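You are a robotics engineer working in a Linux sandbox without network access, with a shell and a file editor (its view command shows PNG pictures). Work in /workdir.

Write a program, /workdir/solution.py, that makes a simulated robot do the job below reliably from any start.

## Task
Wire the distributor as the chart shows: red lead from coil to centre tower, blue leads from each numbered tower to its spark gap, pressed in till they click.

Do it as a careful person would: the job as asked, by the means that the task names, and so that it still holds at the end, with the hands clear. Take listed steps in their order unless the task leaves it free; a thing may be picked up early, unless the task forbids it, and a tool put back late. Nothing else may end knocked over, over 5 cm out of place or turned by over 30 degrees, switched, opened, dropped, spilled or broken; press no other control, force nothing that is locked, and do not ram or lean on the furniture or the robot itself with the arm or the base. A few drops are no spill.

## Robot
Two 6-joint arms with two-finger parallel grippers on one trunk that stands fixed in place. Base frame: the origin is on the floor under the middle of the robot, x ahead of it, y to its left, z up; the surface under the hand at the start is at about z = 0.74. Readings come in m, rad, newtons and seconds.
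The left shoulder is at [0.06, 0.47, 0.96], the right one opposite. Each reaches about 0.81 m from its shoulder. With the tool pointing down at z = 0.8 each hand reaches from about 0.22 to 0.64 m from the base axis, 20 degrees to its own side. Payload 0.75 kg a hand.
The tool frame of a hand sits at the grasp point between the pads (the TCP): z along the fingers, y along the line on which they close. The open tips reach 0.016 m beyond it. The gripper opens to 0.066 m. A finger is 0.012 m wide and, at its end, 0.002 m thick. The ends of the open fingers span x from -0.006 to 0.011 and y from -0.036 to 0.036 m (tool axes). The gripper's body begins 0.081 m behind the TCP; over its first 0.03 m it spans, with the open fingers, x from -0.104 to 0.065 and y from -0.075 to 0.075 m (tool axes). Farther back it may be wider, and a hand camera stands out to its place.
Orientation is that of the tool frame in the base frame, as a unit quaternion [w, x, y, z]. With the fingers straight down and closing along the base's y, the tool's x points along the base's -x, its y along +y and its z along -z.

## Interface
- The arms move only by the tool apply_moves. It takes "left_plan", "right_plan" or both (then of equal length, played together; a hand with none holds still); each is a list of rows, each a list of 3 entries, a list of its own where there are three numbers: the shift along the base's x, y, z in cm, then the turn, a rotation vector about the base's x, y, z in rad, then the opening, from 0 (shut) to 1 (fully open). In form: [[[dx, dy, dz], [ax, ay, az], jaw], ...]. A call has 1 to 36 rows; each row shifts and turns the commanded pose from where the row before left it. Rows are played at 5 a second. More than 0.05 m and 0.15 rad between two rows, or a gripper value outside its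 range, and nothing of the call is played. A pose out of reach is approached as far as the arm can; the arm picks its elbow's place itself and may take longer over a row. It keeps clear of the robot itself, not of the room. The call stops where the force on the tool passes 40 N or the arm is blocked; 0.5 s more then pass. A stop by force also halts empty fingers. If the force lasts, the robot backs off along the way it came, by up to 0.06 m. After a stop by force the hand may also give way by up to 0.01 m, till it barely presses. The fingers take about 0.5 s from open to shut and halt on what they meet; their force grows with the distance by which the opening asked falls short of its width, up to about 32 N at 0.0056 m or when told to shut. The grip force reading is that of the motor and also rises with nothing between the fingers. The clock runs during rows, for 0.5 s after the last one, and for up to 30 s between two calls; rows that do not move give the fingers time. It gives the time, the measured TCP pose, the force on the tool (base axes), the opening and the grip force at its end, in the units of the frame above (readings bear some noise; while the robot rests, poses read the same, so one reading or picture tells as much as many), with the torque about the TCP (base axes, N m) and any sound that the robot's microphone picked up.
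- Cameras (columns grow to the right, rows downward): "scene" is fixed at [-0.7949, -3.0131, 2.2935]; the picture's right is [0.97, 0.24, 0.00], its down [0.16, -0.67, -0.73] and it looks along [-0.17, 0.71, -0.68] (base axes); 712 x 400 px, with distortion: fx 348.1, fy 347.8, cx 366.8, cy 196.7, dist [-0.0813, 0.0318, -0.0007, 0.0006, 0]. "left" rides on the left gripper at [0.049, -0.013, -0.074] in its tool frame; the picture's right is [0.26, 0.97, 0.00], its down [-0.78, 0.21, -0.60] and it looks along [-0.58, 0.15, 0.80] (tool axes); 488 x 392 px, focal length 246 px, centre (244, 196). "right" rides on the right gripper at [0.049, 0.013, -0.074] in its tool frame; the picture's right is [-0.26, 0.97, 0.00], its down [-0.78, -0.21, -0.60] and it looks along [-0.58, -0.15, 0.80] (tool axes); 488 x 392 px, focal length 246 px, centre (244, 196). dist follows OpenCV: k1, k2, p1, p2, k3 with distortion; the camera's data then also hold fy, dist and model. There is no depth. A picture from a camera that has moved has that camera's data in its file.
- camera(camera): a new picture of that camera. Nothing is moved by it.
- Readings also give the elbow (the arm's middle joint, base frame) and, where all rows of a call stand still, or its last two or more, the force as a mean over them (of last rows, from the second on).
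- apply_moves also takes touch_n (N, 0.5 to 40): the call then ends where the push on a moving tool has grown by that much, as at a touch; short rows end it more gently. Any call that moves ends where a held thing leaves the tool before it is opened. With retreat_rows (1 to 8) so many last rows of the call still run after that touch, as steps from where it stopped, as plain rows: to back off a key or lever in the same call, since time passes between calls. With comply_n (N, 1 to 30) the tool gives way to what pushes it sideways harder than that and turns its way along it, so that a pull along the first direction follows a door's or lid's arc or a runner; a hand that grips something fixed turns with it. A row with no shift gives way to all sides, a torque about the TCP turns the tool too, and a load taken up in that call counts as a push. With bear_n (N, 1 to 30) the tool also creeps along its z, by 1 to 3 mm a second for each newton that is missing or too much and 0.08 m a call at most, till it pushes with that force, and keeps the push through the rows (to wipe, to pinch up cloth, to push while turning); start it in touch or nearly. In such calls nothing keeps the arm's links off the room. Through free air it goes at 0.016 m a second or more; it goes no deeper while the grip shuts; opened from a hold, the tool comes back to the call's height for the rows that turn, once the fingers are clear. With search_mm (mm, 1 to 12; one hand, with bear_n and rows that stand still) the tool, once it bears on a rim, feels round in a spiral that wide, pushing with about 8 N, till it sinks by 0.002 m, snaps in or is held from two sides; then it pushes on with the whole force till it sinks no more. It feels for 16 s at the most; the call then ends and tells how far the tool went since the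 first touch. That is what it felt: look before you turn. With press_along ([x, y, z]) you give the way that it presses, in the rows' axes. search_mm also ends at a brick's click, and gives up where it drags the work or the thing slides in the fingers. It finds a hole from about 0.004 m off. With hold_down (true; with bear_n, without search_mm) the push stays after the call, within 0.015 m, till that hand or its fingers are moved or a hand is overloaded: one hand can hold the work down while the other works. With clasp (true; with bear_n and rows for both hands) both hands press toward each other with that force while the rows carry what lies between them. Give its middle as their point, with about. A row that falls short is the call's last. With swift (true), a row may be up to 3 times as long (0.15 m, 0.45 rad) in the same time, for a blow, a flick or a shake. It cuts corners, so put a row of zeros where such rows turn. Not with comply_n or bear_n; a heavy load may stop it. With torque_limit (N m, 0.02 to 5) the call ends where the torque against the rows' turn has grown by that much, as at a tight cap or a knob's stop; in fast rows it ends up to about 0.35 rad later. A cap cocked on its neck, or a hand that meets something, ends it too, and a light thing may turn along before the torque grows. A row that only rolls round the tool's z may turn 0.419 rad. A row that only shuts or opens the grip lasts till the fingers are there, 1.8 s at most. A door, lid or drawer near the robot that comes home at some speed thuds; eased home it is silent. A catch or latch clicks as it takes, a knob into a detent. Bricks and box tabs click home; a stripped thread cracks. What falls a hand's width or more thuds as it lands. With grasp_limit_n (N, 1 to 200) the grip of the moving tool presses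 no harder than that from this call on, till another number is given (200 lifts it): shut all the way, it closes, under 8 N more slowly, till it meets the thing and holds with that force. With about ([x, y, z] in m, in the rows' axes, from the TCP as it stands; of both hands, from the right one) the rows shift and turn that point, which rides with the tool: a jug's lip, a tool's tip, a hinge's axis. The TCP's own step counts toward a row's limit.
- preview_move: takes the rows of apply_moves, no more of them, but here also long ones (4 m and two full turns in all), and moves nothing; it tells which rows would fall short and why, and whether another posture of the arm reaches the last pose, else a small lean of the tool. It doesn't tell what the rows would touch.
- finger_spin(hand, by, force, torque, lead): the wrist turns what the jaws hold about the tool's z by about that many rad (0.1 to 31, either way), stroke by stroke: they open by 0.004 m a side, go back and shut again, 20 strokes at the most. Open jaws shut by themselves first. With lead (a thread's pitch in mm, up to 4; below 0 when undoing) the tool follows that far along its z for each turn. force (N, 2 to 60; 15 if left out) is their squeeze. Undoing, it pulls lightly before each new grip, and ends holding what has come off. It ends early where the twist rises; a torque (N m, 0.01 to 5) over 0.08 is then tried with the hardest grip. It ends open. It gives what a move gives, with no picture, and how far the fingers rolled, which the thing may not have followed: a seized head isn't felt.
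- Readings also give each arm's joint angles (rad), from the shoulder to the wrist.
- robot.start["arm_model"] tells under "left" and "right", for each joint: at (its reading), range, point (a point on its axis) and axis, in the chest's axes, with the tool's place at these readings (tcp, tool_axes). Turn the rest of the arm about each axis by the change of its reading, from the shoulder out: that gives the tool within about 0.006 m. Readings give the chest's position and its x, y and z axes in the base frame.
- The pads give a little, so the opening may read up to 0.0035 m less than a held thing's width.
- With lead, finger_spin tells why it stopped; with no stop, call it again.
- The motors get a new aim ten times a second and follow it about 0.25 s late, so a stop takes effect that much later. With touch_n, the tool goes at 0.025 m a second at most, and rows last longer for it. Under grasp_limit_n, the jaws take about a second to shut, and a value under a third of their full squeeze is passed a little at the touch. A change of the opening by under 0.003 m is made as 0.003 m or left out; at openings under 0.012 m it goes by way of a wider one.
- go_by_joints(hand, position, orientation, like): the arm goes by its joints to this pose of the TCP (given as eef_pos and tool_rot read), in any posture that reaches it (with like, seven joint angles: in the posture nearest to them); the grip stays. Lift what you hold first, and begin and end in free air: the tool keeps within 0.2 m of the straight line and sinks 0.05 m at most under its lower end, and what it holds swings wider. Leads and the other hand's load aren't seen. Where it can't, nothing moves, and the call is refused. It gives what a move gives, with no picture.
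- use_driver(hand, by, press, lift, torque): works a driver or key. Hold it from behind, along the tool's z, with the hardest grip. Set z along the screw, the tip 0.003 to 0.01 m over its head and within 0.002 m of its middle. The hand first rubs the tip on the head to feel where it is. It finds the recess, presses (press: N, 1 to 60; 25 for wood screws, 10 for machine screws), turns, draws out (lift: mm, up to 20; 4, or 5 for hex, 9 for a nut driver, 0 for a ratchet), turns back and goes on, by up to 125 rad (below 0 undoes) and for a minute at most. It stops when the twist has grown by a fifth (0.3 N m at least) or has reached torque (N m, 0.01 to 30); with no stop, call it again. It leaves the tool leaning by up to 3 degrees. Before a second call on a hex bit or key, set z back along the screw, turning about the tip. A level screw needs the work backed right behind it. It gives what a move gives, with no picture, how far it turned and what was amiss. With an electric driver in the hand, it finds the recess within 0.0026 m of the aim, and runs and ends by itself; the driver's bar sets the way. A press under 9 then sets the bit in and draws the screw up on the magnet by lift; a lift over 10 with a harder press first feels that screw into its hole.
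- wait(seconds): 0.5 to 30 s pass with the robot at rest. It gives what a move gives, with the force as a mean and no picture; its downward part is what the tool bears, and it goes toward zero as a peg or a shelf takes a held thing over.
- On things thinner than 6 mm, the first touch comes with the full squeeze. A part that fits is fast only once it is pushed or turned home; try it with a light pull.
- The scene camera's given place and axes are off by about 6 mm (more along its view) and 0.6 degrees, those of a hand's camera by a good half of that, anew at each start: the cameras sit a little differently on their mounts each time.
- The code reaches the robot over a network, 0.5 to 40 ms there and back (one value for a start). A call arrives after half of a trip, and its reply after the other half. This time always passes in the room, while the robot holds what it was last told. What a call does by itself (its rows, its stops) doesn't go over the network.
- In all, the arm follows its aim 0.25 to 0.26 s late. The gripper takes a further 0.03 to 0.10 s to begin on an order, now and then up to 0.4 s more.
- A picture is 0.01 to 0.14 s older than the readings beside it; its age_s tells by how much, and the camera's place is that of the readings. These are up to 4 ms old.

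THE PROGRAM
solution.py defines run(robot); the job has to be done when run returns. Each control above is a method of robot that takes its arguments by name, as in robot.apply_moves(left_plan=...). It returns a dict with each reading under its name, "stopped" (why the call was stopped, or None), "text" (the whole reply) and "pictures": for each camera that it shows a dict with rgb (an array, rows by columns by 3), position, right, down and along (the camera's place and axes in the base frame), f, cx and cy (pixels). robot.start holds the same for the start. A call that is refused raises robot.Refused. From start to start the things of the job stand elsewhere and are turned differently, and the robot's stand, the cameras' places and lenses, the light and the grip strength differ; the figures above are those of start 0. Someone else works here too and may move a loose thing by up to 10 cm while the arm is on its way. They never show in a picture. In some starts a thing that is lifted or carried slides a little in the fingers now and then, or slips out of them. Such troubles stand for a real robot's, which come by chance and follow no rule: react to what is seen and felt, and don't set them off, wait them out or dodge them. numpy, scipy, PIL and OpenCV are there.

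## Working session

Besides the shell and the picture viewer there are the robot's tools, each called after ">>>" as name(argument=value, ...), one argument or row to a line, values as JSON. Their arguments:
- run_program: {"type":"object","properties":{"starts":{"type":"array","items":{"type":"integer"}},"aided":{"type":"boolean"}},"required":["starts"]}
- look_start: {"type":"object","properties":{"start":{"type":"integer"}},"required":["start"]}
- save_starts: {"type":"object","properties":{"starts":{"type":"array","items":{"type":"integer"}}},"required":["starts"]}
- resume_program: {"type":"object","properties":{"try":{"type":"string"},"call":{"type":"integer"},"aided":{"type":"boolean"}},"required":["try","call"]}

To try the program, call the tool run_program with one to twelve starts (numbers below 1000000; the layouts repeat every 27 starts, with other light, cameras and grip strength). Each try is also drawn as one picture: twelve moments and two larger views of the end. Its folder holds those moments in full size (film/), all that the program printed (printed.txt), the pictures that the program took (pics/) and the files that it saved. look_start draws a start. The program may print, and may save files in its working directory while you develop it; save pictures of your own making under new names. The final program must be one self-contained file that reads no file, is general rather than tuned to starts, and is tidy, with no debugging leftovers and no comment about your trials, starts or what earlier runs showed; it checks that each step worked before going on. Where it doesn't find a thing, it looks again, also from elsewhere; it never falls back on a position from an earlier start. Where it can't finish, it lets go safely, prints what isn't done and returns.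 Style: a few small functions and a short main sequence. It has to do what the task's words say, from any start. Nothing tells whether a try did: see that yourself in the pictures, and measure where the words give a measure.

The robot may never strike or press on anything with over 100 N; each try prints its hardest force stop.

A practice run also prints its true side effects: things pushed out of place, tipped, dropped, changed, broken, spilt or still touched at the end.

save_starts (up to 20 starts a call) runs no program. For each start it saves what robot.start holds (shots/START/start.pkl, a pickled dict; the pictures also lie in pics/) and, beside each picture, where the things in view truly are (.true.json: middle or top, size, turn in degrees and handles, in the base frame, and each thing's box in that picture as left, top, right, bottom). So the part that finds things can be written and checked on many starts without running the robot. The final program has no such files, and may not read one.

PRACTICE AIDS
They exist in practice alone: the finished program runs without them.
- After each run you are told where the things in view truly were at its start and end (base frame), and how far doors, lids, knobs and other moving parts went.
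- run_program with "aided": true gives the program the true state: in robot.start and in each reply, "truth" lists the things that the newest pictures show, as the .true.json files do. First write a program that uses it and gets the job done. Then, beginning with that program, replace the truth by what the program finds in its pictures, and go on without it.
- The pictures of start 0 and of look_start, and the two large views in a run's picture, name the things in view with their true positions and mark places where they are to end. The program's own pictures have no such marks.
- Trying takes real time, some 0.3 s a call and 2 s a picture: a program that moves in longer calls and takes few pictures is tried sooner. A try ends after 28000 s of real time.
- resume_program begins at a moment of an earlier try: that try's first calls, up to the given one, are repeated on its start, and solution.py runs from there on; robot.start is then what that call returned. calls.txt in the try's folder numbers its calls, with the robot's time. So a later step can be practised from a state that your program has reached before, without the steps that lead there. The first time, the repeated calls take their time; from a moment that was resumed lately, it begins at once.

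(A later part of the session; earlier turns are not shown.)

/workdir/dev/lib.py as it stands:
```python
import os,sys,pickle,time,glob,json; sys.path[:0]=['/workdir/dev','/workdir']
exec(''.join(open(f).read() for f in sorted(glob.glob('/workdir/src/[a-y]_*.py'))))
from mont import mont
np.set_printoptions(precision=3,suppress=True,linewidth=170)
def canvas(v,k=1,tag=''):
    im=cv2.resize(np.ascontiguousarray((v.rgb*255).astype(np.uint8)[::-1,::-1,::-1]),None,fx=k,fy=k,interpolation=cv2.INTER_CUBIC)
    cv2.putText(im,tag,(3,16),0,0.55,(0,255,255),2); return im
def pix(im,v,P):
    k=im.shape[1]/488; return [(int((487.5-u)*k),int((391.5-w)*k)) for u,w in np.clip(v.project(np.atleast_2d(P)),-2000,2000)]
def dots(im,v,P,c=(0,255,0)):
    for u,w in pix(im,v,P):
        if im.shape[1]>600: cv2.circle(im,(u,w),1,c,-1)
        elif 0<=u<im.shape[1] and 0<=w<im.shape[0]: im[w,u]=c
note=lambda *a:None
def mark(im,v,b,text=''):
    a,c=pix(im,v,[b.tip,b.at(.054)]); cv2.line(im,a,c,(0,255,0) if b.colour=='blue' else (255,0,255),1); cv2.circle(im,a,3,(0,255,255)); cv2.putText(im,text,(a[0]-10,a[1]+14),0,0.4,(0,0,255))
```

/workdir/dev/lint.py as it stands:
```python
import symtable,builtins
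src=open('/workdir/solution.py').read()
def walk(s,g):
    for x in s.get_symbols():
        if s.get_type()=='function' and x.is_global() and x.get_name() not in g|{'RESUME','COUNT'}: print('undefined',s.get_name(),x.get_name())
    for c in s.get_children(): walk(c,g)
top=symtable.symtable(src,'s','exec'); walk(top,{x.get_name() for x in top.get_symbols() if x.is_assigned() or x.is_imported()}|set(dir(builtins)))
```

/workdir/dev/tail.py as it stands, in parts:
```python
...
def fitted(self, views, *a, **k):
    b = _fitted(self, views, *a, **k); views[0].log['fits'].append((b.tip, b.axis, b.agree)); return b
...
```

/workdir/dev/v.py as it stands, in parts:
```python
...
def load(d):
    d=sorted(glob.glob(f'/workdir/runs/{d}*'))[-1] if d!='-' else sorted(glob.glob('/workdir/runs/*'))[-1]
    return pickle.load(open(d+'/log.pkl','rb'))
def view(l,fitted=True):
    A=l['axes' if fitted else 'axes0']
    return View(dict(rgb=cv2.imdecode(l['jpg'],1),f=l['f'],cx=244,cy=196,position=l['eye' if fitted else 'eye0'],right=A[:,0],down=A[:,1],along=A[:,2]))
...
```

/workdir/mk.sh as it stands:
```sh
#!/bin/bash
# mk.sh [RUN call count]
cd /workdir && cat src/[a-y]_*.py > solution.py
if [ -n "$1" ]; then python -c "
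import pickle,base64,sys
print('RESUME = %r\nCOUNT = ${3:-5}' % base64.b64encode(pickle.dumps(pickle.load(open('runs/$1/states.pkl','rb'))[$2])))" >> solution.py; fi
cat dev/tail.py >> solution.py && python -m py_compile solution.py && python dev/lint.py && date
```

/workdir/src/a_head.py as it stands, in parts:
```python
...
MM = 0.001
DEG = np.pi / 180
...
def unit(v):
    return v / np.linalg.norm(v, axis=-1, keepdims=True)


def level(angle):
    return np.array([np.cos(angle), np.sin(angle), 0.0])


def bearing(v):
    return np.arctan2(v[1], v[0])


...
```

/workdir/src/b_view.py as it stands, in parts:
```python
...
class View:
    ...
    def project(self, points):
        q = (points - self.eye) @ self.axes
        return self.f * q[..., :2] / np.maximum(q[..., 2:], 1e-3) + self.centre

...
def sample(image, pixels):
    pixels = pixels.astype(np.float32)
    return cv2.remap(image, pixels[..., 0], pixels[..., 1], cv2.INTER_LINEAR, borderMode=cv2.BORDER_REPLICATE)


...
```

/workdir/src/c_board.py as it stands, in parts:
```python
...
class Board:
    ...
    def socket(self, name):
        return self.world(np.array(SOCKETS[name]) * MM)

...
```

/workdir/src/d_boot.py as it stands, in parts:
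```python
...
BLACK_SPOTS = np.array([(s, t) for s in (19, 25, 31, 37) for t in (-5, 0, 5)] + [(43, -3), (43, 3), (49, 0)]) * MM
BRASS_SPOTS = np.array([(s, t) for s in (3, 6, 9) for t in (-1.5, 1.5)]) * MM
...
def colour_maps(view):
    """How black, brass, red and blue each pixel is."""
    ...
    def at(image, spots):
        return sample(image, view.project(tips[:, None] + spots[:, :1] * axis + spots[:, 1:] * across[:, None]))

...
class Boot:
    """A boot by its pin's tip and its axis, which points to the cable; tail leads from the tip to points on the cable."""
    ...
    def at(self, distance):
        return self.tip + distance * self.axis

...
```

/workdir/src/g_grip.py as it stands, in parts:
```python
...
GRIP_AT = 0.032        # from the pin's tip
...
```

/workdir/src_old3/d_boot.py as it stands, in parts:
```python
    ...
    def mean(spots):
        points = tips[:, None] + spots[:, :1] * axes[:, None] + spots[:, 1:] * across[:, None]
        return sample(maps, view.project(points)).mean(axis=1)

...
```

```bash
cd /workdir && cat src/a_head.py src/d_boot.py; cat dev/l.sh dev/s.sh dev/n.sh dev/ed.py
```

```text
"""Wires the distributor test board: coil to centre tower, and each numbered tower to its spark gap.

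The arms' readings are too coarse for a 7 mm hole, so every fine move is measured in the picture of the
hand that makes it: outline models of the board and of a boot are fitted to the picture's edges.
Lengths are in metres unless a table says mm.
"""
import re
from collections import namedtuple
from contextlib import suppress
from functools import lru_cache
from itertools import combinations, product

import cv2
import numpy as np
from scipy.optimize import least_squares
from scipy.spatial.distance import cdist
from scipy.spatial.transform import Rotation

MM = 0.001
DEG = np.pi / 180
TABLE = 0.74
EX, EY, EZ = np.eye(3)


class Trouble(Exception):
    """A step did not work."""


# ---------------------------------------------------------------- geometry

def turn(vector):
    return cv2.Rodrigues(np.asarray(vector, float))[0]


def turn_of(matrix):
    return Rotation.from_matrix(matrix).as_rotvec()


def unit(v):
    return v / np.linalg.norm(v, axis=-1, keepdims=True)


def level(angle):
    return np.array([np.cos(angle), np.sin(angle), 0.0])


def bearing(v):
    return np.arctan2(v[1], v[0])


def wrap(angle):
    return (angle + np.pi) % (2 * np.pi) - np.pi


def tool_axes(heading, pitch):
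    """Fingers straight down at pitch 0; they point along the heading as the pitch grows."""
    return turn(EZ * heading) @ turn(-EY * pitch) @ np.diag([-1.0, 1.0, -1.0])


def fan(axis, about, step, count):
    """A direction, turned about another by so many steps either way."""
    return [turn(unit(about) * step * k) @ axis for k in range(-count, count + 1)]


# ---------------------------------------------------------------- the boots

# Distance from the pin's tip and radius, in mm: chamfer, pin, body, cone.
BOOT = np.array([(0, 1.6), (1.8, 3.2), (14, 3.2), (14, 8), (38, 8), (54, 4.2)]) * MM
PIN = 14 * MM
# Spots (along, across) that should be black, brass and cable, and pairs of spots on either side of the outline.
BLACK_SPOTS = np.array([(s, t) for s in (19, 25, 31, 37) for t in (-5, 0, 5)] + [(43, -3), (43, 3), (49, 0)]) * MM
BRASS_SPOTS = np.array([(s, t) for s in (3, 6, 9) for t in (-1.5, 1.5)]) * MM
CABLE_SPOTS = np.array([(58, 0), (61, 0), (64, 0)]) * MM
FLANK_PAIRS = np.array([[(s, k * (r - 2.5)), (s, k * (r + 3))] for k in (1, -1)
                        for s, r in ((18, 8), (25, 8), (32, 8), (38, 8), (44, 6.5), (50, 5.2))]) * MM
END_PAIRS = np.array([[(s, 0), (s, t)] for s in (4, 8, 62) for t in (-7, 7)]
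                     + [[(17, 6), (10, 7)], [(17, -6), (10, -7)], [(3, 0), (-4, 0)], [(49, 0), (59, 0)]]) * MM


def ramp(x, low, high):
    return np.clip((x - low) / (high - low), 0, 1)


def colour_maps(view):
    """How black, brass, red and blue each pixel is."""
    r, g, b = cv2.GaussianBlur(view.rgb, (0, 0), 0.8).transpose(2, 0, 1)
    top = np.maximum(np.maximum(r, g), b)
    light = np.percentile(top, 92)
    scale = top + 0.04
    black = ramp(top / light, 0.62, 0.42) * ramp((top - np.minimum(np.minimum(r, g), b)) / light, 0.16, 0.08)
    brass = ramp((g - b) / scale, 0.14, 0.30) * ramp((r - g) / scale, 0.42, 0.30) * ramp((r - g) / scale, -0.04, 0.03)
    red = ramp((r - g) / scale, 0.25, 0.50)
    blue = ramp((b - r) / scale, 0.20, 0.45)
    return np.dstack([black, brass, red, blue])


def boot_scores(view, maps, tips, axis):
    """For each guess, how much it looks like a boot, and how red and how blue its cable is."""
    across = unit(np.cross(axis, tips - view.eye))

    def at(image, spots):
        return sample(image, view.project(tips[:, None] + spots[:, :1] * axis + spots[:, 1:] * across[:, None]))

    flanks, ends = (ramp(np.linalg.norm(at(view.lab, pairs[:, 0]) - at(view.lab, pairs[:, 1]), axis=2), 2, 10).mean(axis=1)
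                    for pairs in (FLANK_PAIRS, END_PAIRS))
    black, brass, cable = (at(maps, spots).mean(axis=1) for spots in (BLACK_SPOTS, BRASS_SPOTS, CABLE_SPOTS))
    return flanks * ends * black[:, 0] ** 2 * (0.5 + 0.5 * brass[:, 1]) * (0.3 + 0.7 * cable[:, 2:].max(axis=1)), cable[:, 2:]


class Boot:
    """A boot by its pin's tip and its axis, which points to the cable; tail leads from the tip to points on the cable."""

    def __init__(self, tip, axis, colour=None, tail=np.zeros((0, 3))):
        self.tip, self.axis, self.colour, self.tail = tip, unit(axis), colour, tail

    def at(self, distance):
        return self.tip + distance * self.axis

    def overlaps(self, other, eye):
        """Whether the two look like one boot from there."""
        mine, theirs = (unit(np.array([boot.at(s) for s in (0.022, 0.032, 0.042)]) - eye) for boot in (self, other))
        return np.linalg.norm(mine[:, None] - theirs, axis=2).min() * np.linalg.norm(self.tip - eye) < 0.008

    def edges(self, eye):
        parts = []
        for (s0, r0), (s1, r1), count in zip(BOOT[[0, 1, 3, 4]], BOOT[[1, 2, 4, 5]], (1, 6, 9, 7)):
            parts += flanks(eye, self.at(s0), self.axis, s1 - s0, r0, r1, count)
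        across = unit(np.cross(self.axis, eye - self.tip))
        near = np.cross(across, self.axis)
        for (s, r), count in zip(BOOT[[0, 3, 5]], (4, 9, 5)):
            side = 1 if s > PIN or (eye - self.at(s)) @ self.axis > 0 else -1
            a = np.linspace(-1, 1, count)[:, None]
            parts.append((self.at(s) + r * (side * np.cos(a) * near + np.sin(a) * across),
                          np.cos(a) * across - side * np.sin(a) * near))
        return joined(parts)

    def moved(self, step):
        middle, axis = self.at(0.027) + step[:3], turn(step[3:]) @ self.axis
        return Boot(middle - 0.027 * axis, axis, self.colour)

    def fitted(self, views, belief, reaches=(5, 4, 3, 2, 2)):
        """Fits the outline to the views' edges; belief(boot) gives what else is known, in standard deviations.

        Blur and the fingers falsify the boot's width, so that is left free and its length tells the range.
        """
        boot, swell = self, 0.04
        for reach in reaches:
            marks, in_sight = [], 0
            for view in views:
                points, tangents = boot.edges(view.eye)
                arms = points - boot.at(0.027)
                radial = arms - np.outer(arms @ boot.axis, boot.axis)
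                pixels, normals, inside = view.outline(points + swell * radial, tangents)
                found, weight = view.nearest_edges(pixels, normals, reach)
                if view.board:
                    inside &= ~hidden_by_board(view.board.local(points), view.board.local(view.eye))
                marks.append((view, arms, radial, found, normals, weight * inside))
                in_sight += max(inside.sum(), 0.7 * len(inside))

            def misses(x):
                middle, spin = boot.at(0.027) + x[:3], turn(x[3:6])
                return np.concatenate([((view.project(middle + (arms + x[6] * radial) @ spin.T) - found) * normals).sum(axis=1)
                                       for view, arms, radial, found, normals, _ in marks])

            def costs(x):
                miss = misses(x)
                return np.r_[np.sqrt(weights) * miss / (1 + (miss * 4 / reach) ** 2) ** 0.4,
                             belief(boot.moved(x[:6])), x[3:6], (x[6] - 0.04) / 0.08]

            weights = np.concatenate([mark[-1] for mark in marks])
            x = least_squares(costs, np.r_[np.zeros(6), swell], x_scale=[1e-3] * 3 + [0.03] * 4, max_nfev=8).x
            agree = float(weights @ (np.abs(misses(x)) < 0.8)) / in_sight
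            boot, swell = boot.moved(x[:6]), x[6]
        boot.agree, boot.swell = agree, swell
        return boot


def best_boots(view, middles, axes, least, most):
    """The boots that the view shows, out of all pairs of these middles and axes, best first."""
    maps, guesses = colour_maps(view), []

    def colours(points):
        pixels = view.project(points)
        inside = ((pixels > 0) & (pixels < view.size)).all(axis=1)
        return maps[tuple((pixels * inside[:, None]).astype(int).T[::-1])] * inside[:, None]

    middles = middles[colours(middles)[:, 0] > 0.5]
    for axis in axes:
        tips = middles[colours(middles + 0.033 * axis)[:, 2:].max(axis=1) > 0.15][:30000] - 0.027 * axis
        if len(tips):
            score, cable = boot_scores(view, maps, tips, axis)
            guesses += [(score[i], tips[i], axis, cable[i]) for i in np.flatnonzero(score > least)]
    boots = []
    for score, tip, axis, (red, blue) in sorted(guesses, key=lambda guess: -guess[0])[:3000]:
        boot = Boot(tip, axis, "red" if red > blue else "blue")
        boot.score = score
        if len(boots) < most and not any(boot.overlaps(other, view.eye) for other in boots):
            boots.append(boot)
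    return boots


def likeness(view, boot):
    """How sure a fitted boot is: about 2 for a plain one, below 1 for a dark patch beside a passing cable."""
    maps, across = colour_maps(view), unit(np.cross(boot.axis, boot.tip - view.eye))

    def at(image, spots):
        return sample(image, view.project(boot.tip + spots @ [boot.axis, across])[None])[0]

    ring = at(maps, circle(np.array([0.06, 0]), 0.011, 24, *np.eye(2))[0])[:, 2:].max(axis=1)
    passing = max(np.minimum(ring, np.roll(ring, k)).max() for k in range(9, 13))
    mottled = ramp(at(view.lab, BLACK_SPOTS * [1, 0.7]).std(axis=0).sum(), 5, 14)
    return (boot_scores(view, maps, boot.tip[None], boot.axis)[0][0] + boot.agree + 0.3 * at(maps, BRASS_SPOTS)[:, 1].max()
            - 0.5 * passing - 0.4 * mottled)


def cable_map(view, colour):
    """How much each pixel has a cable's colour, which is fuller than that of the cap or the plate."""
    r, g, b = cv2.GaussianBlur(view.rgb, (0, 0), 0.8).transpose(2, 0, 1)
    fullness = (r - g) / (r + 0.06) if colour == "red" else (b - r) / (b + 0.06)
    return np.minimum(1.5 * cv2.GaussianBlur(ramp(fullness, 0.35, 0.55), (0, 0), 2), 1)


def trace_cable(boot, views):
    """Follows a boot's cable for a hand's width through several views; gives the boot's tail."""
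    maps = [cable_map(view, boot.colour) for view in views]
    paths, scores = np.array([[boot.at(0.042), boot.at(0.054)]]), np.zeros(1)
    steps = grid(np.zeros(3), *[(0.003 * axis, 4) for axis in np.eye(3)])
    steps = steps[abs(np.linalg.norm(steps, axis=1) - 0.012) < 0.0015]
    for _ in range(9):
        points, bend = paths[:, -1:] + steps, 1 - unit(paths[:, -1] - paths[:, -2]) @ unit(steps).T
        scores = scores[:, None] - bend - 10 * ramp(bend, 0.8, 1.2) + np.mean(
            [sample(colour, view.project(points)) for colour, view in zip(maps, views)], axis=0) ** 2
        best = np.unravel_index(np.argsort(-scores, axis=None)[:3000], scores.shape)
        paths, scores = np.concatenate([paths[best[0]], points[best][:, None]], axis=1), scores[best]
        _, distinct = np.unique(paths[:, -1].round(5), axis=0, return_index=True)
        paths, scores = paths[distinct], scores[distinct]
    return paths[scores.argmax(), 2:] - boot.tip


def grid(centre, *steps):
    """Points around a centre; each further argument is a step vector and how many steps to go either way."""
    points = centre[None]
    for vector, count in steps:
        points = (points[:, None] + np.arange(-count, count + 1)[:, None] * vector).reshape(-1, 3)
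    return points

#!/bin/bash
# l.sh RUN START LEAD : compact story from a lead on
awk -v k="===== $3 " 'index($0,k){f=1} f' /workdir/runs/$1_start$2/notes.txt | grep -E "${P:- free | plan | take |OOPS|draw|cable|chosen|EXC}" | cut -d' ' -f2- | sed 's/  */ /g; s/\[ /[/g; s/ \]/]/g; s/\. / /g; s/\.\]/]/g; s/\b0\.\([0-9]\)/.\1/g; s/ cost / $/; s/ ((.*//; s/the lead hangs awkwardly.*/awk/; s/second_end/2nd/; s/first_end/1st/; s/take_and_plug.//; s/did not get through its move (stopped in row [0-9]*/stop/; s/.move.follow.command//; s/.follow.command//; s/OOPS the/!!/; s/OOPS/!!/; s/chosen blue/ch/' | cut -c1-${W:-110} | head -${N:-40} | tr '\n' ';'; echo
#!/bin/bash
# s.sh RUN start... : one line per step
r=$1; shift; L=${@:-$(ls /workdir/runs | grep ^$r | sed 's/.*start//' | sort -n)}
for s in $L; do echo "## $s"; grep -E "${P:-free|plan|take|OOPS|hooked|EXC}" /workdir/runs/${r}_start$s/notes.txt | sed 's/  */ /g; s/\[ /[/g; s/ \]/]/g; s/\. / /g; s/\.\]/]/g; s/\b0\.\([0-9]\)/.\1/g; s/second_end/2nd/; s/first_end/1st/; s/did not get through its move (stopped in/stop/; s/ True//; s/ cost / $/; s/^c[0-9]* //' | cut -c1-${W:-130} | head -${N:-60}; done
#!/bin/bash
# n.sh RUN START p0 p1 : notes between two pictures
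awk -v a=$3 -v b=$4 '{p=substr($2,2)+0} p>=a && p<=b' /workdir/runs/$1_start$2/notes.txt | sed 's/  */ /g; s/\[ /[/g; s/ \]/]/g; s/\. / /g; s/\.\]/]/g; s/\b0\.\([0-9]\)/.\1/g' | cut -c1-${W:-140}
def sub(f, a, b):
    f = '/workdir/' + f; s = open(f).read(); assert s.count(a) == 1, (f, a, s.count(a)); open(f, 'w').write(s.replace(a, b))
def between(f, a, b, new):
    f = '/workdir/' + f; s = open(f).read(); i = s.index(a); j = s.index(b, i) if b else len(s); open(f, 'w').write(s[:i] + new + s[j:])
A, B, C, D, E, F, G, H, I = ['src/' + n + '.py' for n in 'a_head b_view c_board d_boot e_arm f_bench g_grip h_plug i_main'.split()]
```

```bash
cd /workdir && cat src/f_bench.py; cat dev/t_side.py
```

```text
# ---------------------------------------------------------------- the bench

# Further things to keep clear of, as boxes in the board's frame: the vacuum can and the chart's place.
KEEP_OUT = np.array([[(24, -82, 50), (73, -30, 100)], [(150, -350, 0), (400, 350, 80)], [(185, -350, 0), (400, 350, 270)]]) * MM
TABLE_EDGES = 0.25, 0.6            # before the board's middle, and on either side of it
STAND = np.array([0.177, 0.84])    # x and z of the front edge of the plate that carries the arms

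Lead = namedtuple("Lead", "hand colour sockets")
LEADS = [Lead("left", "red", ("coil", "centre tower")),
         *[Lead("left" if n == 1 else "right", "blue", (f"gap {n}", f"tower {n}")) for n in (1, 2, 3, 4)]]

# How a cable rises from a boot: share of the way to the other socket, height over this one in mm, and stiffness.
LEGS = {"gap": [(0, 40, 1), (0, 85, 1), (-0.02, 130, 0.6), (-0.02, 175, 0.4), (0.04, 208, 0.35), (0.2, 222, 0.35), (0.45, 205, 0.35)],
        "tower": [(0, 40, 1), (0.03, 70, 1), (0.17, 100, 0.7), (0.36, 122, 0.4), (0.55, 142, 0.35)],
        "coil": [(0, 40, 1), (0.04, 85, 1), (0.15, 125, 0.5), (0.3, 165, 0.35), (0.5, 195, 0.35)]}
LEGS["centre"] = LEGS["coil"]


@lru_cache
def obstacles(plugged):
    """The board's round parts with the boots in these sockets, points on their cables and how stiff each point is."""
    parts, cables = [ROUND_PARTS / MM], [np.zeros((0, 4))]
    for name, other in [ends for lead in LEADS for ends in (lead.sockets, lead.sockets[::-1]) if ends[0] in plugged]:
        (x, y, z), (x1, y1, _) = SOCKETS[name], SOCKETS[other]
        parts += [(x, y, 0, z + 27, 8, 8), (x, y, 0, z + 42, 5, 5)]
        leg = np.array([(x + share * (x1 - x), y + share * (y1 - y), z + rise, stiff) for share, rise, stiff in LEGS[name.split()[0]]])
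        cables += [np.linspace(a, b, 2, endpoint=False) for a, b in zip(leg, leg[1:])] + [leg[-1]]
    cables = np.vstack(cables)
    return np.vstack(parts) * MM, cables[:, :3] * MM, cables[:, 3]


class Bench:
    """The arms, the board and the sockets that hold a boot."""

    def __init__(self, robot):
        self.arms = self.left, self.right = Arm(robot, "left"), Arm(robot, "right")
        self.board, self.sightings, self.plugged = None, [], ()
        self.busy = self.watcher = None
        self.lying, self.awkward, self.dropped = [], [], False
        self.side = 0    # of the held boot's fellow: 1 is to the left, 0 unknown
        self.begin(LEADS[0])

    def begin(self, lead):
        self.lead, self.choice, self.failed = lead, (None, None), []
        self.expected = self.doubtful = None
        self.rejections, self.patience = 0, np.inf

    def other(self, arm):
        return self.left if arm is self.right else self.right

    def anchor(self):
        """Where the lead in hand is plugged in, while that is so at one end only; else None."""
        ends = [self.board.socket(name) for name in self.lead.sockets if name in self.plugged]
        return ends[0] if len(ends) == 1 else None

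    def seated(self):
        return [Boot(self.board.socket(name) - PIN * EZ, EZ) for name in self.plugged]

    def heading(self, arm, degrees):
        """A direction, counted from the board's x away from the arm's own side."""
        return self.board.yaw - degrees * DEG * arm.side

    def failures(self, kind, vector, within):
        """How often a choice like this has ended in a mishap."""
        return sum(np.linalg.norm(vector - other) < within for other_kind, other in self.failed if other_kind == kind)

    def clearances(self, centres, radii=0.0):
        """How far each ball is from the board, the boots in it and the chart."""
        p, parts = self.board.local(centres)[:, None], obstacles(self.plugged)[0]
        to_parts = np.maximum(np.hypot(p[..., 0] - parts[:, 0], p[..., 1] - parts[:, 1]) - (parts[:, 4] + parts[:, 5]) / 2, 0)
        to_parts = np.hypot(to_parts, np.maximum(p[..., 2] - parts[:, 3], 0))
        boxes = np.vstack([BOXES, KEEP_OUT])
        to_boxes = np.linalg.norm(np.maximum(np.maximum(boxes[:, 0] - p, p - boxes[:, 1]), 0), axis=2)
        return np.minimum(to_parts.min(axis=1), to_boxes.min(axis=1)) - radii

    def room(self, centres, radii):
        """How far some balls are from the board, the table and the robot's stand."""
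        to_stand = np.linalg.norm(np.maximum(centres[:, ::2] - STAND, 0), axis=1)
        return (np.minimum.reduce([self.clearances(centres), centres[:, 2] - TABLE + 0.008, to_stand]) - radii).min()

    def snag(self, centres, radii):
        """How badly some balls run into the cables that are in, from 0 to 1."""
        _, points, stiffness = obstacles(self.plugged)
        gaps = (cdist(points, self.board.local(centres)) - radii).min(axis=1)
        return (0.8 * stiffness * ramp(gaps, 0.012, -0.015) + 0.2 * ramp(gaps, 0.06, 0) ** 2).max(initial=0)

    def strain(self, arm, point, axes, opening, room=0.003):
        """How awkward a tool pose is: 0 when it is easy, above 10 when it is out of the question."""
        q = arm.solve(point, axes)
        if q is None:
            return 100.0
        balls = arm.balls(point, axes, opening)
        return float(4 * ramp(arm.stretch(point, axes), 0.58, 0.602) + 3 * ramp(q[4], 0.35, 0.14) + 3 * ramp(abs(q[3]), 2.4, 2.75)
                     + 8 * max(0.0, 1 - self.room(*balls) / room) ** 2 + 8 * self.snag(*balls))

    def easiest(self, arm, choices, room=0.003, swing=0.0, opening=None):
        """Of some (cost, pose, ...), the one with the least cost, strain and turning of the forearm."""
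        def total(choice):
            q = arm.solve(*choice[1])
            if q is None:
                return np.inf
            return choice[0] + self.strain(arm, *choice[1], opening or max(arm.opening, arm.width), room) + swing * abs(q - arm.q)[3]

        return min(choices, key=total)

    def nearly(self, arm, point, axes, step=0.07):
        """A pose, leaned a little where that suits the wrist better."""
        return self.easiest(arm, [((abs(lean) + abs(veer)) / step, (point, turn(EZ * veer) @ turn(axes[:, 1] * lean) @ axes))
                                  for lean in np.arange(-3, 4) * step for veer in np.arange(-3, 4) * step], 0.002, 1.0)[1]

    def leeway(self, arm, q):
        """How far the hand and its boot are from the board and the cables, and a lead that is half in from being taut."""
        (centres, radii), slack = arm.balls(*arm.pose(q), arm.opening if arm.held is None else arm.width), 1
        if arm.held is not None:
            boot = [arm.place(arm.held.at(s), q) for s in (0, 0.02, 0.04)]
            centres, radii = np.vstack([centres, boot]), np.r_[radii, 0, 0.008, 0.008]
            if self.anchor() is not None:
                slack = (0.2 if self.lead.colour == "red" else 0.26) - np.linalg.norm(boot[1] - self.anchor())
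        return min(self.room(centres, radii), 0.015) - 0.03 * self.snag(centres, radii) + 0.3 * min(slack, 0)

    def travel(self, arm, point, axes, speed=1.5, within=0.02):
        """Goes to a pose by the shortest way that leaves enough leeway: straight, or lifted and drawn back at its ends."""
        ends = [arm.pose(), (point, axes)]
        goal = arm.solve(point, axes)
        if goal is None:
            raise Trouble(f"the {arm.name} arm can't reach {point.round(2)}")
        ways = []
        for lift, *backs in ((0,), (0, 0, 0), (0.03, 0, 0), (0, 0.05, 0.05), (0.02, 0.11), (0.04, 0.05, 0.05), (0.02, 0, 0.11),
                             (0.02, 0.11, 0.11), (0.08, 0.15), (0.1, 0.05, 0.05), (0.02, 0.18, 0.18), (0.1, 0.15, 0.15)):
            vias = [arm.solve(np.r_[p[:2], max(ends[0][0][2], point[2]) + lift] - back * level(bearing(a[:, 2] - a[:, 0])), a)
                    for (p, a), back in zip(ends, backs)]
            stops = [arm.q, *[via for via in vias if via is not None], goal]
            path = [q for a, b in zip(stops, stops[1:]) for q in arm.path(a, b, speed)]
            tips = np.array([arm.place(TIPS, q) for q in path])
            wanted = np.minimum.reduce([np.full(len(path), 0.015)] + [
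                self.leeway(arm, q) + 0.2 * np.linalg.norm(tips - arm.place(TIPS, q), axis=1) for q in (arm.q, goal)])
            ways.append((min([self.leeway(arm, q) for q in path] - wanted) - 0.0002 * len(ways), path))
            if ways[-1][0] > -0.004:
                break
        margin, path = max(ways, key=lambda way: way[0])
        if len(ways) > 1: note('  way', len(ways), margin / MM)
        arm.follow(path)
        if np.linalg.norm(arm.pose()[0] - point) > within:
            arm.go(point, axes, 0.6, within)

    def park_pose(self, arm):
        return np.array([0.26, 0.47 * arm.side, 1.04]), tool_axes(-0.3 * arm.side, 15 * DEG)

    def park(self, arm):
        self.travel(arm, *self.park_pose(arm))
        arm.opening = FULL_OPENING
        arm.reset(*self.park_pose(arm))

    def use(self, arm):
        """Makes this the arm that works, and gets the other out of its way."""
        if self.busy not in (None, arm):
            self.travel(self.busy, *self.park_pose(self.busy), 2)
        self.busy = arm

    def dismiss_watcher(self):
        watcher, self.watcher = self.watcher, None
        if watcher:
            self.travel(watcher, *self.park_pose(watcher), 2)

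    def calibrate(self):
        """Fits the board's place, the joints' zeros and the cameras' mounts to all sightings of the board."""
        spread = np.tile(np.repeat([0.04, 0.002, 0.004], [6, 3, 3]), 2)

        def misfit(x):
            board, errors = Board(*x[:3]), {self.left: x[3:15], self.right: x[15:]}
            rows = []
            for arm, reading, eye, axes in self.sightings:
                model_eye, model_axes = arm.camera_pose(reading, errors[arm])
                rows += [(board.world(eye) - model_eye) / MM, turn_of(board.axes @ axes @ model_axes.T) / (0.2 * DEG)]
            return np.r_[np.concatenate(rows), x[3:] / spread, x[2] / 0.2]

        start = np.r_[self.board.origin[:2], self.board.yaw, self.left.errors, self.right.errors]
        x = least_squares(misfit, start, loss="soft_l1", f_scale=2, x_scale=0.01, max_nfev=15).x
        self.board, self.left.errors, self.right.errors = Board(*x[:3]), x[3:15], x[15:]

    def find_board(self, arm):
        """Looks for the board without knowing where it is, from several places if need be."""
        for y, heading in ((0.16, -20), (0.05, -10), (0.28, -25), (0.05, -30), (0.14, -40)):
            y = arm.side * np.clip(y + (self.board.origin[1] * arm.side if self.board else 0), 0, 0.4)
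            arm.go(np.array([0.26, y, 1.06]), tool_axes(heading * arm.side * DEG, 8 * DEG), 1.5, 0.03)
            view = arm.look()
            agree, eye, axes = search_board(view)
            if agree > 280:
                if self.board is None:
                    yaw = turn_of(view.axes @ axes.T)[2]
                    self.board = Board(*(view.eye - turn(EZ * yaw) @ eye)[:2], yaw)
                self.sightings.append((arm, arm.reading, eye, axes))
                return self.calibrate()
        raise Trouble("the board is nowhere to be seen")

    def survey(self):
        """Finds the board, and calibrates each arm by looking at it from several sides."""
        for arm in self.arms:
            arm.reset(*self.park_pose(arm))
            arm.feel_slack()
        for arm in self.arms:
            self.find_board(arm)
            for heading, pitch, distance in ((50, -10, 0.36), (35, 30, 0.31), (5, 50, 0.31), (45, 55, 0.30), (80, 45, 0.32)):
                pose = arm.watch_pose(self.board.world(np.array([0, 0, 0.08])),
                                      self.heading(arm, heading), pitch * DEG, distance)
                if self.strain(arm, *pose, FULL_OPENING, 0.04) < 7:
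                    self.travel(arm, *pose, 2)
                    view = arm.look()
                    _, pixels, normals = self.board.edges(view)
                    (du, dv), _ = view.best_shift(pixels, normals, 30)
                    view.axes = view.axes @ turn(np.array([dv, -du, 0]) / view.f)
                    if self.board.align(view, (8, 6, 5, 4, 3, 2, 2)) > 230:
                        self.sightings.append((arm, arm.reading, self.board.local(view.eye), self.board.axes.T @ view.axes))
                        self.calibrate()
            self.park(arm)

    def close_look(self, arm):
        """A view from near the board, with the camera's pose corrected by the board's edges."""
        view = arm.look()
        points, pixels, normals = self.board.edges(view)
        view.agree, view.board = 0, self.board
        if len(points) > 30:
            (du, dv), _ = view.best_shift(pixels, normals, 12)
            distance = np.median((points - view.eye) @ view.axes[:, 2])
            view.eye = view.eye - view.axes @ np.array([du, dv, 0]) * distance / view.f
            view.agree = self.board.align(view, (5, 4, 3, 2, 2), 0.002, 0.008)
        return view

    def aim_at(self, arm, point, heading, pitch, distance):
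        """Turns the open hand's camera to a point, from about this side; tells whether it could."""
        arm.opening = FULL_OPENING
        pose = self.easiest(arm, [((abs(veer) + abs(lean)) * 4, arm.watch_pose(point, heading + veer, pitch + lean, distance + back))
                                  for veer in np.arange(-4, 5) * 0.15 for lean in np.arange(-3, 3) * 0.15 for back in (0, 0.04)],
                            0.02, 0.3)[1]
        with suppress(Trouble):
            if self.strain(arm, *pose, FULL_OPENING, 0.02) < 7:
                self.travel(arm, *pose)
                return True
        return False
from v import *
import re, multiprocessing as mp
cv2.setNumThreads(1)
def mk(b,name,n):
    a=np.array(n[3:5])*DEG; return Boot(b.socket(name)+np.array(n[:3])*MM,np.r_[a,np.sqrt(1-a@a)])
def one(d):
    log=pickle.load(open(d+'/log.pkl','rb')); out=[]; o=None
    for l in open(d+'/notes.txt'):
        if ' entry ' in l: name=re.search(r'entry (.*) cost',l)[1]
        if ' one ' in l: o=[float(x) for x in re.findall(r'-?\d+\.?\d*',l.split('one')[1])]
        if ' off ' in l and o:
            n=[float(x) for x in re.findall(r'-?\d+\.?\d*',l.split('off')[1])]; p=int(l.split()[1][1:]); L=log[p]; b=Board(*L['board']); A,B=mk(b,name,o),mk(b,name,n); o=None
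            T=[t for t in L['truth']+log[p-1]['truth'] if t['name']=='lead boot' and np.linalg.norm(t['centre']-B.at(.027))<.02]
            if not T: continue
            tilt=T[0].get('tilt',0); v=view(L); v.board=b; maps=colour_maps(v); f=[]
            for X in (A,B):
                ac=unit(np.cross(X.axis,X.tip-v.eye)); at=lambda s:sample(maps,v.project(X.tip+s@[X.axis,ac])[None])[0]
                ag=X.fitted([v],lambda g:np.r_[g.tip-X.tip,(g.axis-X.axis)*.03]*1e5,(2,)).agree
                f+=[ag,at(BLACK_SPOTS[:6])[:,0].mean(),at(BRASS_SPOTS)[:,1].max(),at(np.vstack([BLACK_SPOTS[:6],BRASS_SPOTS]))[:,3].mean()]
            out.append([int(d.split('start')[1]),p,tilt,np.arccos(A.axis[2])/DEG,np.arccos(B.axis[2])/DEG,np.linalg.norm(A.tip-B.tip)/MM,n[2],*f])
    return out
if __name__=='__main__':
    R=np.array(sum(mp.Pool(2).map(one,sorted(glob.glob('../runs/03[14]_start*'))),[])); np.save('side.npy',R)
    big=R[:,5]>2; bad=big&(abs(R[:,4]-R[:,2])>abs(R[:,3]-R[:,2])+2); good=big&(abs(R[:,4]-R[:,2])<1.5)
    for n,m in (('small',~big),('good',good),('bad',bad)):
        print(n,m.sum(),dict(zip(*[x.tolist() for x in np.unique(R[m,0].astype(int),return_counts=True)])) if n!='small' else '')
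        for k,c in (('agreeA',7),('agree',11),('black',12),('brass',13),('blue',14)): print('  ',k,np.percentile(R[m,c],[2,10,25,50,75,90,98]).round(2))
```

```bash
cd /workdir && ./mk.sh && cat dev/v.py | head -30 && cat > dev/t_side2.py <<'EOF'
from v import *
import re, multiprocessing as mp
cv2.setNumThreads(1)
def mk(b,name,n):
    a=np.array(n[3:5])*DEG; return Boot(b.socket(name)+np.array(n[:3])*MM,np.r_[a,np.sqrt(1-a@a)])
def one(d):
    log=pickle.load(open(d+'/log.pkl','rb')); out=[]; o=None
    for l in open(d+'/notes.txt'):
        if ' entry ' in l: name=re.search(r'entry (.*) cost',l)[1]
        if ' one ' in l: o=[float(x) for x in re.findall(r'-?\d+\.?\d*',l.split('one')[1])]
        if ' off ' in l and o:
            n=[float(x) for x in re.findall(r'-?\d+\.?\d*',l.split('off')[1])]; p=int(l.split()[1][1:]); L=log[p]; b=Board(*L['board']); A,B=mk(b,name,o),mk(b,name,n); o=None
            T=[t for t in L['truth']+log[p-1]['truth'] if t['name']=='lead boot' and np.linalg.norm(t['centre']-B.at(.027))<.02]
            if not T: continue
            if np.linalg.norm(A.tip-B.tip)<.002 and p%5: continue
            tilt=T[0].get('tilt',0); side=view(L); side.board=b; own=view(log[p-1]); own.board=b; maps=colour_maps(side)
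            sight, grip = level(bearing(A.tip - own.eye)), A.at(GRIP_AT)
            guesses = [Boot(A.tip + a * sight, grip - A.tip + (c - a) * sight) for a in np.arange(-12, 13, 3) * MM for c in (-1.5 * MM, 1.5 * MM)]
            F=[]
            for g in guesses:
                X=g.fitted([own,side], lambda fit: np.r_[(fit.at(GRIP_AT) - grip) / 0.003,(fit.axis-A.axis)/.05], (3, 2, 2))
                ac=unit(np.cross(X.axis,X.tip-side.eye)); at=lambda s:sample(maps,side.project(X.tip+s@[X.axis,ac])[None])[0]
                F.append([X.agree,at(BLACK_SPOTS[:6])[:,0].mean(),at(BRASS_SPOTS)[:,1].max(),at(np.vstack([BLACK_SPOTS[:6],BRASS_SPOTS]))[:,3].mean(),np.linalg.norm(X.axis-A.axis),np.linalg.norm(X.tip-A.tip)/MM,np.arccos(X.axis[2])/DEG,*((X.tip-B.tip)/MM)])
            out.append(dict(s=int(d.split('start')[1]),p=p,tilt=tilt,A=np.arccos(A.axis[2])/DEG,B=np.arccos(B.axis[2])/DEG,d=np.linalg.norm(A.tip-B.tip)/MM,z=n[2],F=np.array(F)))
    return out
if __name__=='__main__':
    R=sum(mp.Pool(2).map(one,sorted(glob.glob('../runs/03[14]_start*')),1),[]); pickle.dump(R,open('side2.pkl','wb')); print(len(R))
EOF
cd dev && time timeout 560 python t_side2.py
```

```text
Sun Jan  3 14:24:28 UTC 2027
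# usage: v.py RUN idx[,idx|a-b...] cols scale
from lib import *
def load(d):
    d=sorted(glob.glob(f'/workdir/runs/{d}*'))[-1] if d!='-' else sorted(glob.glob('/workdir/runs/*'))[-1]
    return pickle.load(open(d+'/log.pkl','rb'))
def view(l,fitted=True):
    A=l['axes' if fitted else 'axes0']
    return View(dict(rgb=cv2.imdecode(l['jpg'],1),f=l['f'],cx=244,cy=196,position=l['eye' if fitted else 'eye0'],right=A[:,0],down=A[:,1],along=A[:,2]))
if __name__=='__main__':
    log=load(sys.argv[1]); ids=[]
    for a in sys.argv[2].split(','): ids+=list(range(int(a.split('-')[0]),min(int(a.split('-')[-1])+1,len(log))))
    k=float(sys.argv[4]) if len(sys.argv)>4 else 1; ims=[]
    for i in ids:
        l=log[i]; v=view(l); im=canvas(v,max(k,1),f"{i}{l['arm'][0]} {l['tag']}")
        if l['board'] and not np.allclose(l['eye'],l['eye0']): dots(im,v,Board(*l['board']).edges(v)[0])
        for tip,axis,ag in l['fits']:
            if ag>.4 or len(l['fits'])<3:
                dots(im,v,Boot(tip,axis).edges(v.eye)[0],(255,255,0)); u,w=pix(im,v,tip)[0]; cv2.putText(im,f'{ag*100:.0f}',(u+6,w+10),0,.45,(0,0,255),1)
        ims.append(im)
    mont(ims,'/workdir/pics/a.png',int(sys.argv[3]),min(k,1))
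472
real	2m23.328s
user	4m29.347s
sys	0m0.688s
```

```bash
cd /workdir/dev && cat > t_side3.py <<'EOF'
import pickle, numpy as np
R=pickle.load(open('side2.pkl','rb'))
def ev(name,est):
    e=np.array([abs(est(r)-r['tilt']) for r in R]); big=np.array([r['d']>2 for r in R])
    print(f'{name:28s} big mean {e[big].mean():.2f} >3:{(e[big]>3).sum():3d} >6:{(e[big]>6).sum():3d} | small mean {e[~big].mean():.2f} >3:{(e[~big]>3).sum()}')
print(sum(r['d']>2 for r in R))
ev('own',lambda r:r['A']); ev('old',lambda r:r['B'])
for kb,ka,kt,gate in [(0,0,0,0),(.1,0,0,0),(.1,.5,0,0),(.1,1,0,0),(.1,.5,.005,0),(.1,0,.01,0),(.1,.5,0,1),(.1,.5,.005,1),(.05,.5,.005,2),(.1,.5,.005,3)]:
    def est(r):
        F=r['F']; i=(F[:,0]+kb*F[:,2]-ka*F[:,4]-kt*F[:,5]).argmax()
        if gate==1 and F[i,2]<.3 and F[i,4]>.07: return r['A']
        if gate==2 and F[i,0]<.5: return r['A']
        if gate==3 and F[i,3]>.15: return r['A']
        return F[i,6]
    ev(str((kb,ka,kt,gate)),est)
for r in R:
    F=r['F']; i=(F[:,0]+.1*F[:,2]-.5*F[:,4]-.005*F[:,5]).argmax()
    if abs(F[i,6]-r['tilt'])>3.5: print(r['s'],r['p'],'true %.0f own %.0f old %.0f z %.0f'%(r['tilt'],r['A'],r['B'],r['z']),F[i,:7].round(2))
EOF
python t_side3.py | cut -c1-130 | head -60
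```

```text
164
own                          big mean 2.72 >3: 53 >6: 21 | small mean 0.86 >3:5
old                          big mean 2.68 >3: 56 >6: 22 | small mean 0.75 >3:9
(0, 0, 0, 0)                 big mean 2.05 >3: 35 >6: 14 | small mean 0.73 >3:8
(0.1, 0, 0, 0)               big mean 2.05 >3: 36 >6: 14 | small mean 0.73 >3:8
(0.1, 0.5, 0, 0)             big mean 2.02 >3: 36 >6: 15 | small mean 0.72 >3:8
(0.1, 1, 0, 0)               big mean 2.11 >3: 38 >6: 16 | small mean 0.70 >3:7
(0.1, 0.5, 0.005, 0)         big mean 2.05 >3: 37 >6: 15 | small mean 0.72 >3:8
(0.1, 0, 0.01, 0)            big mean 1.97 >3: 34 >6: 15 | small mean 0.74 >3:8
(0.1, 0.5, 0, 1)             big mean 2.09 >3: 39 >6: 16 | small mean 0.72 >3:8
(0.1, 0.5, 0.005, 1)         big mean 2.12 >3: 40 >6: 17 | small mean 0.72 >3:8
(0.05, 0.5, 0.005, 2)        big mean 2.27 >3: 45 >6: 15 | small mean 0.72 >3:8
(0.1, 0.5, 0.005, 3)         big mean 2.32 >3: 48 >6: 17 | small mean 0.71 >3:6
22 125 true 6 own 1 old 0 z 9 [0.54 0.83 0.   0.   0.   0.01 0.8 ]
22 165 true 26 own 7 old 18 z 1 [0.34 1.   0.97 0.   0.01 0.41 6.96]
22 275 true 5 own 1 old 5 z 11 [0.38 0.35 0.   0.83 0.01 0.82 0.61]
22 283 true 7 own 1 old 6 z 12 [0.5  0.96 1.   0.   0.02 0.12 0.45]
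22 295 true 0 own 4 old 5 z -0 [0.39 0.33 0.   0.82 0.02 0.32 4.34]
22 301 true 1 own 5 old 1 z 3 [0.39 0.22 0.   0.61 0.01 4.61 5.89]
22 305 true 5 own 1 old 2 z 7 [0.36 0.35 0.   0.8  0.01 0.41 1.  ]
23 181 true 5 own 1 old 5 z 10 [0.55 0.43 0.88 0.32 0.02 1.74 0.87]
23 195 true 0 own 0 old 6 z 7 [0.56 0.62 0.58 0.23 0.08 1.61 4.62]
23 215 true 1 own 3 old 1 z -3 [0.53 0.64 0.54 0.23 0.04 0.84 4.93]
1 206 true 4 own 6 old 9 z -4 [0.6  0.98 0.   0.   0.04 3.47 8.68]
1 210 true 4 own 9 old 10 z -4 [0.58 0.9  0.   0.   0.   2.07 9.34]
1 236 true 7 own 13 old 13 z -3 [ 0.55  0.92  0.    0.    0.    2.15 13.12]
1 322 true 12 own 2 old 13 z 0 [0.51 1.   0.88 0.   0.09 3.61 7.2 ]
10 246 true 11 own 2 old 12 z 2 [0.4  0.67 0.   0.63 0.01 2.8  2.24]
10 250 true 8 own 2 old 3 z 13 [0.45 0.65 0.   0.46 0.01 0.2  1.76]
10 252 true 9 own 2 old 20 z 7 [0.43 0.88 0.   0.43 0.01 0.58 1.46]
10 254 true 10 own 7 old 10 z 24 [0.4  0.83 0.   0.24 0.02 0.1  6.15]
10 260 true 13 own 21 old 15 z -0 [4.400e-01 5.100e-01 0.000e+00 2.700e-01 2.000e-02 1.130e+00 2.169e+01]
10 278 true 2 own 6 old 7 z 0 [0.49 0.89 0.   0.55 0.01 2.08 6.86]
10 280 true 2 own 7 old 8 z 3 [0.51 0.9  0.   0.58 0.02 1.77 7.75]
10 282 true 7 own 2 old 4 z 7 [0.53 0.93 0.   0.55 0.03 3.38 2.99]
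10 286 true 6 own 1 old 3 z 10 [0.48 0.85 0.   0.55 0.02 3.61 2.22]
10 288 true 6 own 2 old 6 z 7 [0.44 0.85 0.   0.36 0.01 1.43 2.02]
10 302 true 12 own 1 old 15 z -4 [0.32 0.19 0.   0.57 0.01 2.14 1.43]
10 326 true 3 own 10 old 1 z -2 [4.200e-01 5.200e-01 0.000e+00 4.400e-01 1.000e-02 4.000e-01 1.068e+01]
15 260 true 6 own 1 old 7 z 6 [0.37 0.43 0.55 0.33 0.01 1.43 1.  ]
15 296 true 0 own 4 old 1 z -0 [0.42 0.1  0.   0.88 0.03 0.79 5.32]
17 222 true 8 own 2 old 9 z 8 [0.53 0.8  0.   0.25 0.06 3.06 3.47]
24 137 true 8 own 2 old 8 z 10 [0.4  0.9  0.01 0.05 0.02 0.75 2.  ]
6 140 true 4 own 9 old 3 z -4 [0.41 0.2  0.   0.33 0.01 0.25 9.63]
6 148 true 12 own 2 old 11 z 9 [0.42 0.34 0.   0.8  0.03 1.37 3.5 ]
6 152 true 14 own 3 old 9 z 19 [0.41 1.   0.2  0.   0.04 2.48 4.2 ]
6 164 true 3 own 8 old 2 z 5 [0.4  1.   0.51 0.   0.01 0.47 7.56]
6 170 true 13 own 5 old 13 z 19 [0.39 1.   0.99 0.   0.   5.21 5.04]
6 180 true 3 own 12 old 14 z 1 [ 0.41  0.88  0.2   0.1   0.    0.59 12.32]
6 182 true 11 own 2 old 13 z 7 [0.43 1.   1.   0.   0.02 4.45 2.17]
6 194 true 11 own 1 old 8 z 9 [0.4  1.   0.87 0.   0.04 3.97 1.73]
```

```bash
cd /workdir/dev && cat w.py | head -30; for s in 6 10 19 1 2; do echo "## $s"; grep -n -E "chosen" ../runs/034_start$s/notes.txt | cut -c1-70 | head -12; done; ls ../shots | tr '\n' ' '
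```

```text
# usage: w.py cols scale RUN:idx,idx RUN:idx ...
from v import *
ims=[]; k=float(sys.argv[2])
for a in sys.argv[3:]:
    run,ids=a.split(':'); log=pickle.load(open(f"/workdir/runs/{run.split('_')[0]}_start{run.split('_')[1]}/log.pkl",'rb'))
    for i in map(int,ids.split(',')):
        l=log[i]; v=view(l); im=canvas(v,max(k,1),f"{run.split('_')[1]}:{i}{l['arm'][0]} {l['tag'][:22]}")
        for tip,axis,ag in l['fits']:
            if ag>.4 or len(l['fits'])<3: dots(im,v,Boot(tip,axis).edges(v.eye)[0],(255,255,0))
        ims.append(im)
mont(ims,'/workdir/pics/a.png',int(sys.argv[1]),min(k,1))
## 6
5:c38 p12 chosen red [0.235 0.324 0.746] 38
63:c171 p59 chosen blue [0.375 0.445 0.747] 38
113:c293 p98 chosen blue [ 0.269 -0.121  0.747] 38
## 10
5:c35 p11 chosen red [0.289 0.35  0.747] 38
69:c176 p62 chosen blue [0.397 0.42  0.748] 38
79:c217 p71 chosen blue [0.293 0.355 0.748] 38
91:c262 p82 chosen blue [0.323 0.421 0.748] 38
189:c461 p164 chosen blue [ 0.293 -0.049  0.746] 0
193:c487 p170 chosen blue [ 0.39  -0.246  0.747] 38
398:c881 p347 chosen blue [ 0.283 -0.078  0.746] 30
460:c1018 p398 chosen blue [ 0.381 -0.295  0.747] 38
## 19
5:c38 p12 chosen red [0.274 0.086 0.747] 38
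60:c162 p55 chosen blue [0.372 0.304 0.747] 38
73:c209 p66 chosen blue [0.282 0.301 0.752] 38
78:c224 p70 chosen blue [0.284 0.303 0.751] 38
83:c239 p74 chosen blue [0.34  0.265 0.748] 38
88:c253 p77 chosen blue [0.524 0.281 0.747] 0
95:c268 p80 chosen blue [0.307 0.314 0.751] 38
100:c283 p84 chosen blue [0.556 0.286 0.748] 38
105:c300 p88 chosen blue [0.447 0.353 0.748] 38
111:c315 p91 chosen blue [0.448 0.354 0.749] 38
## 1
5:c38 p12 chosen blue [0.259 0.182 0.746] 38
8:c65 p18 chosen red [0.376 0.267 0.747] 38
62:c190 p61 chosen blue [0.289 0.323 0.745] 38
117:c320 p105 chosen blue [ 0.29  -0.242  0.745] 22
127:c360 p114 chosen blue [ 0.244 -0.22   0.745] 30
137:c402 p123 chosen blue [ 0.348 -0.312  0.747] 38
189:c524 p164 chosen blue [ 0.389 -0.414  0.748] 38
294:c726 p255 chosen blue [ 0.259 -0.231  0.746] 38
307:c775 p267 chosen blue [ 0.272 -0.224  0.746] 38
318:c816 p277 chosen blue [ 0.282 -0.212  0.745] 38
## 2
5:c38 p12 chosen red [0.362 0.317 0.747] 30
57:c165 p53 chosen blue [0.245 0.447 0.747] 38
107:c290 p92 chosen blue [ 0.197 -0.168  0.746] 38
0 1 10 11 12 13 14 15 16 17 18 19 2 20 21 22 23 24 25 26 27 28 29 3 30 31 4 5 6 7 8 9 
```

```bash
cd /workdir/dev && python w.py 3 1 034_6:96,97,98 034_10:60,61 034_19:53 034_2:90,91,92
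```

```text
(no output)
```

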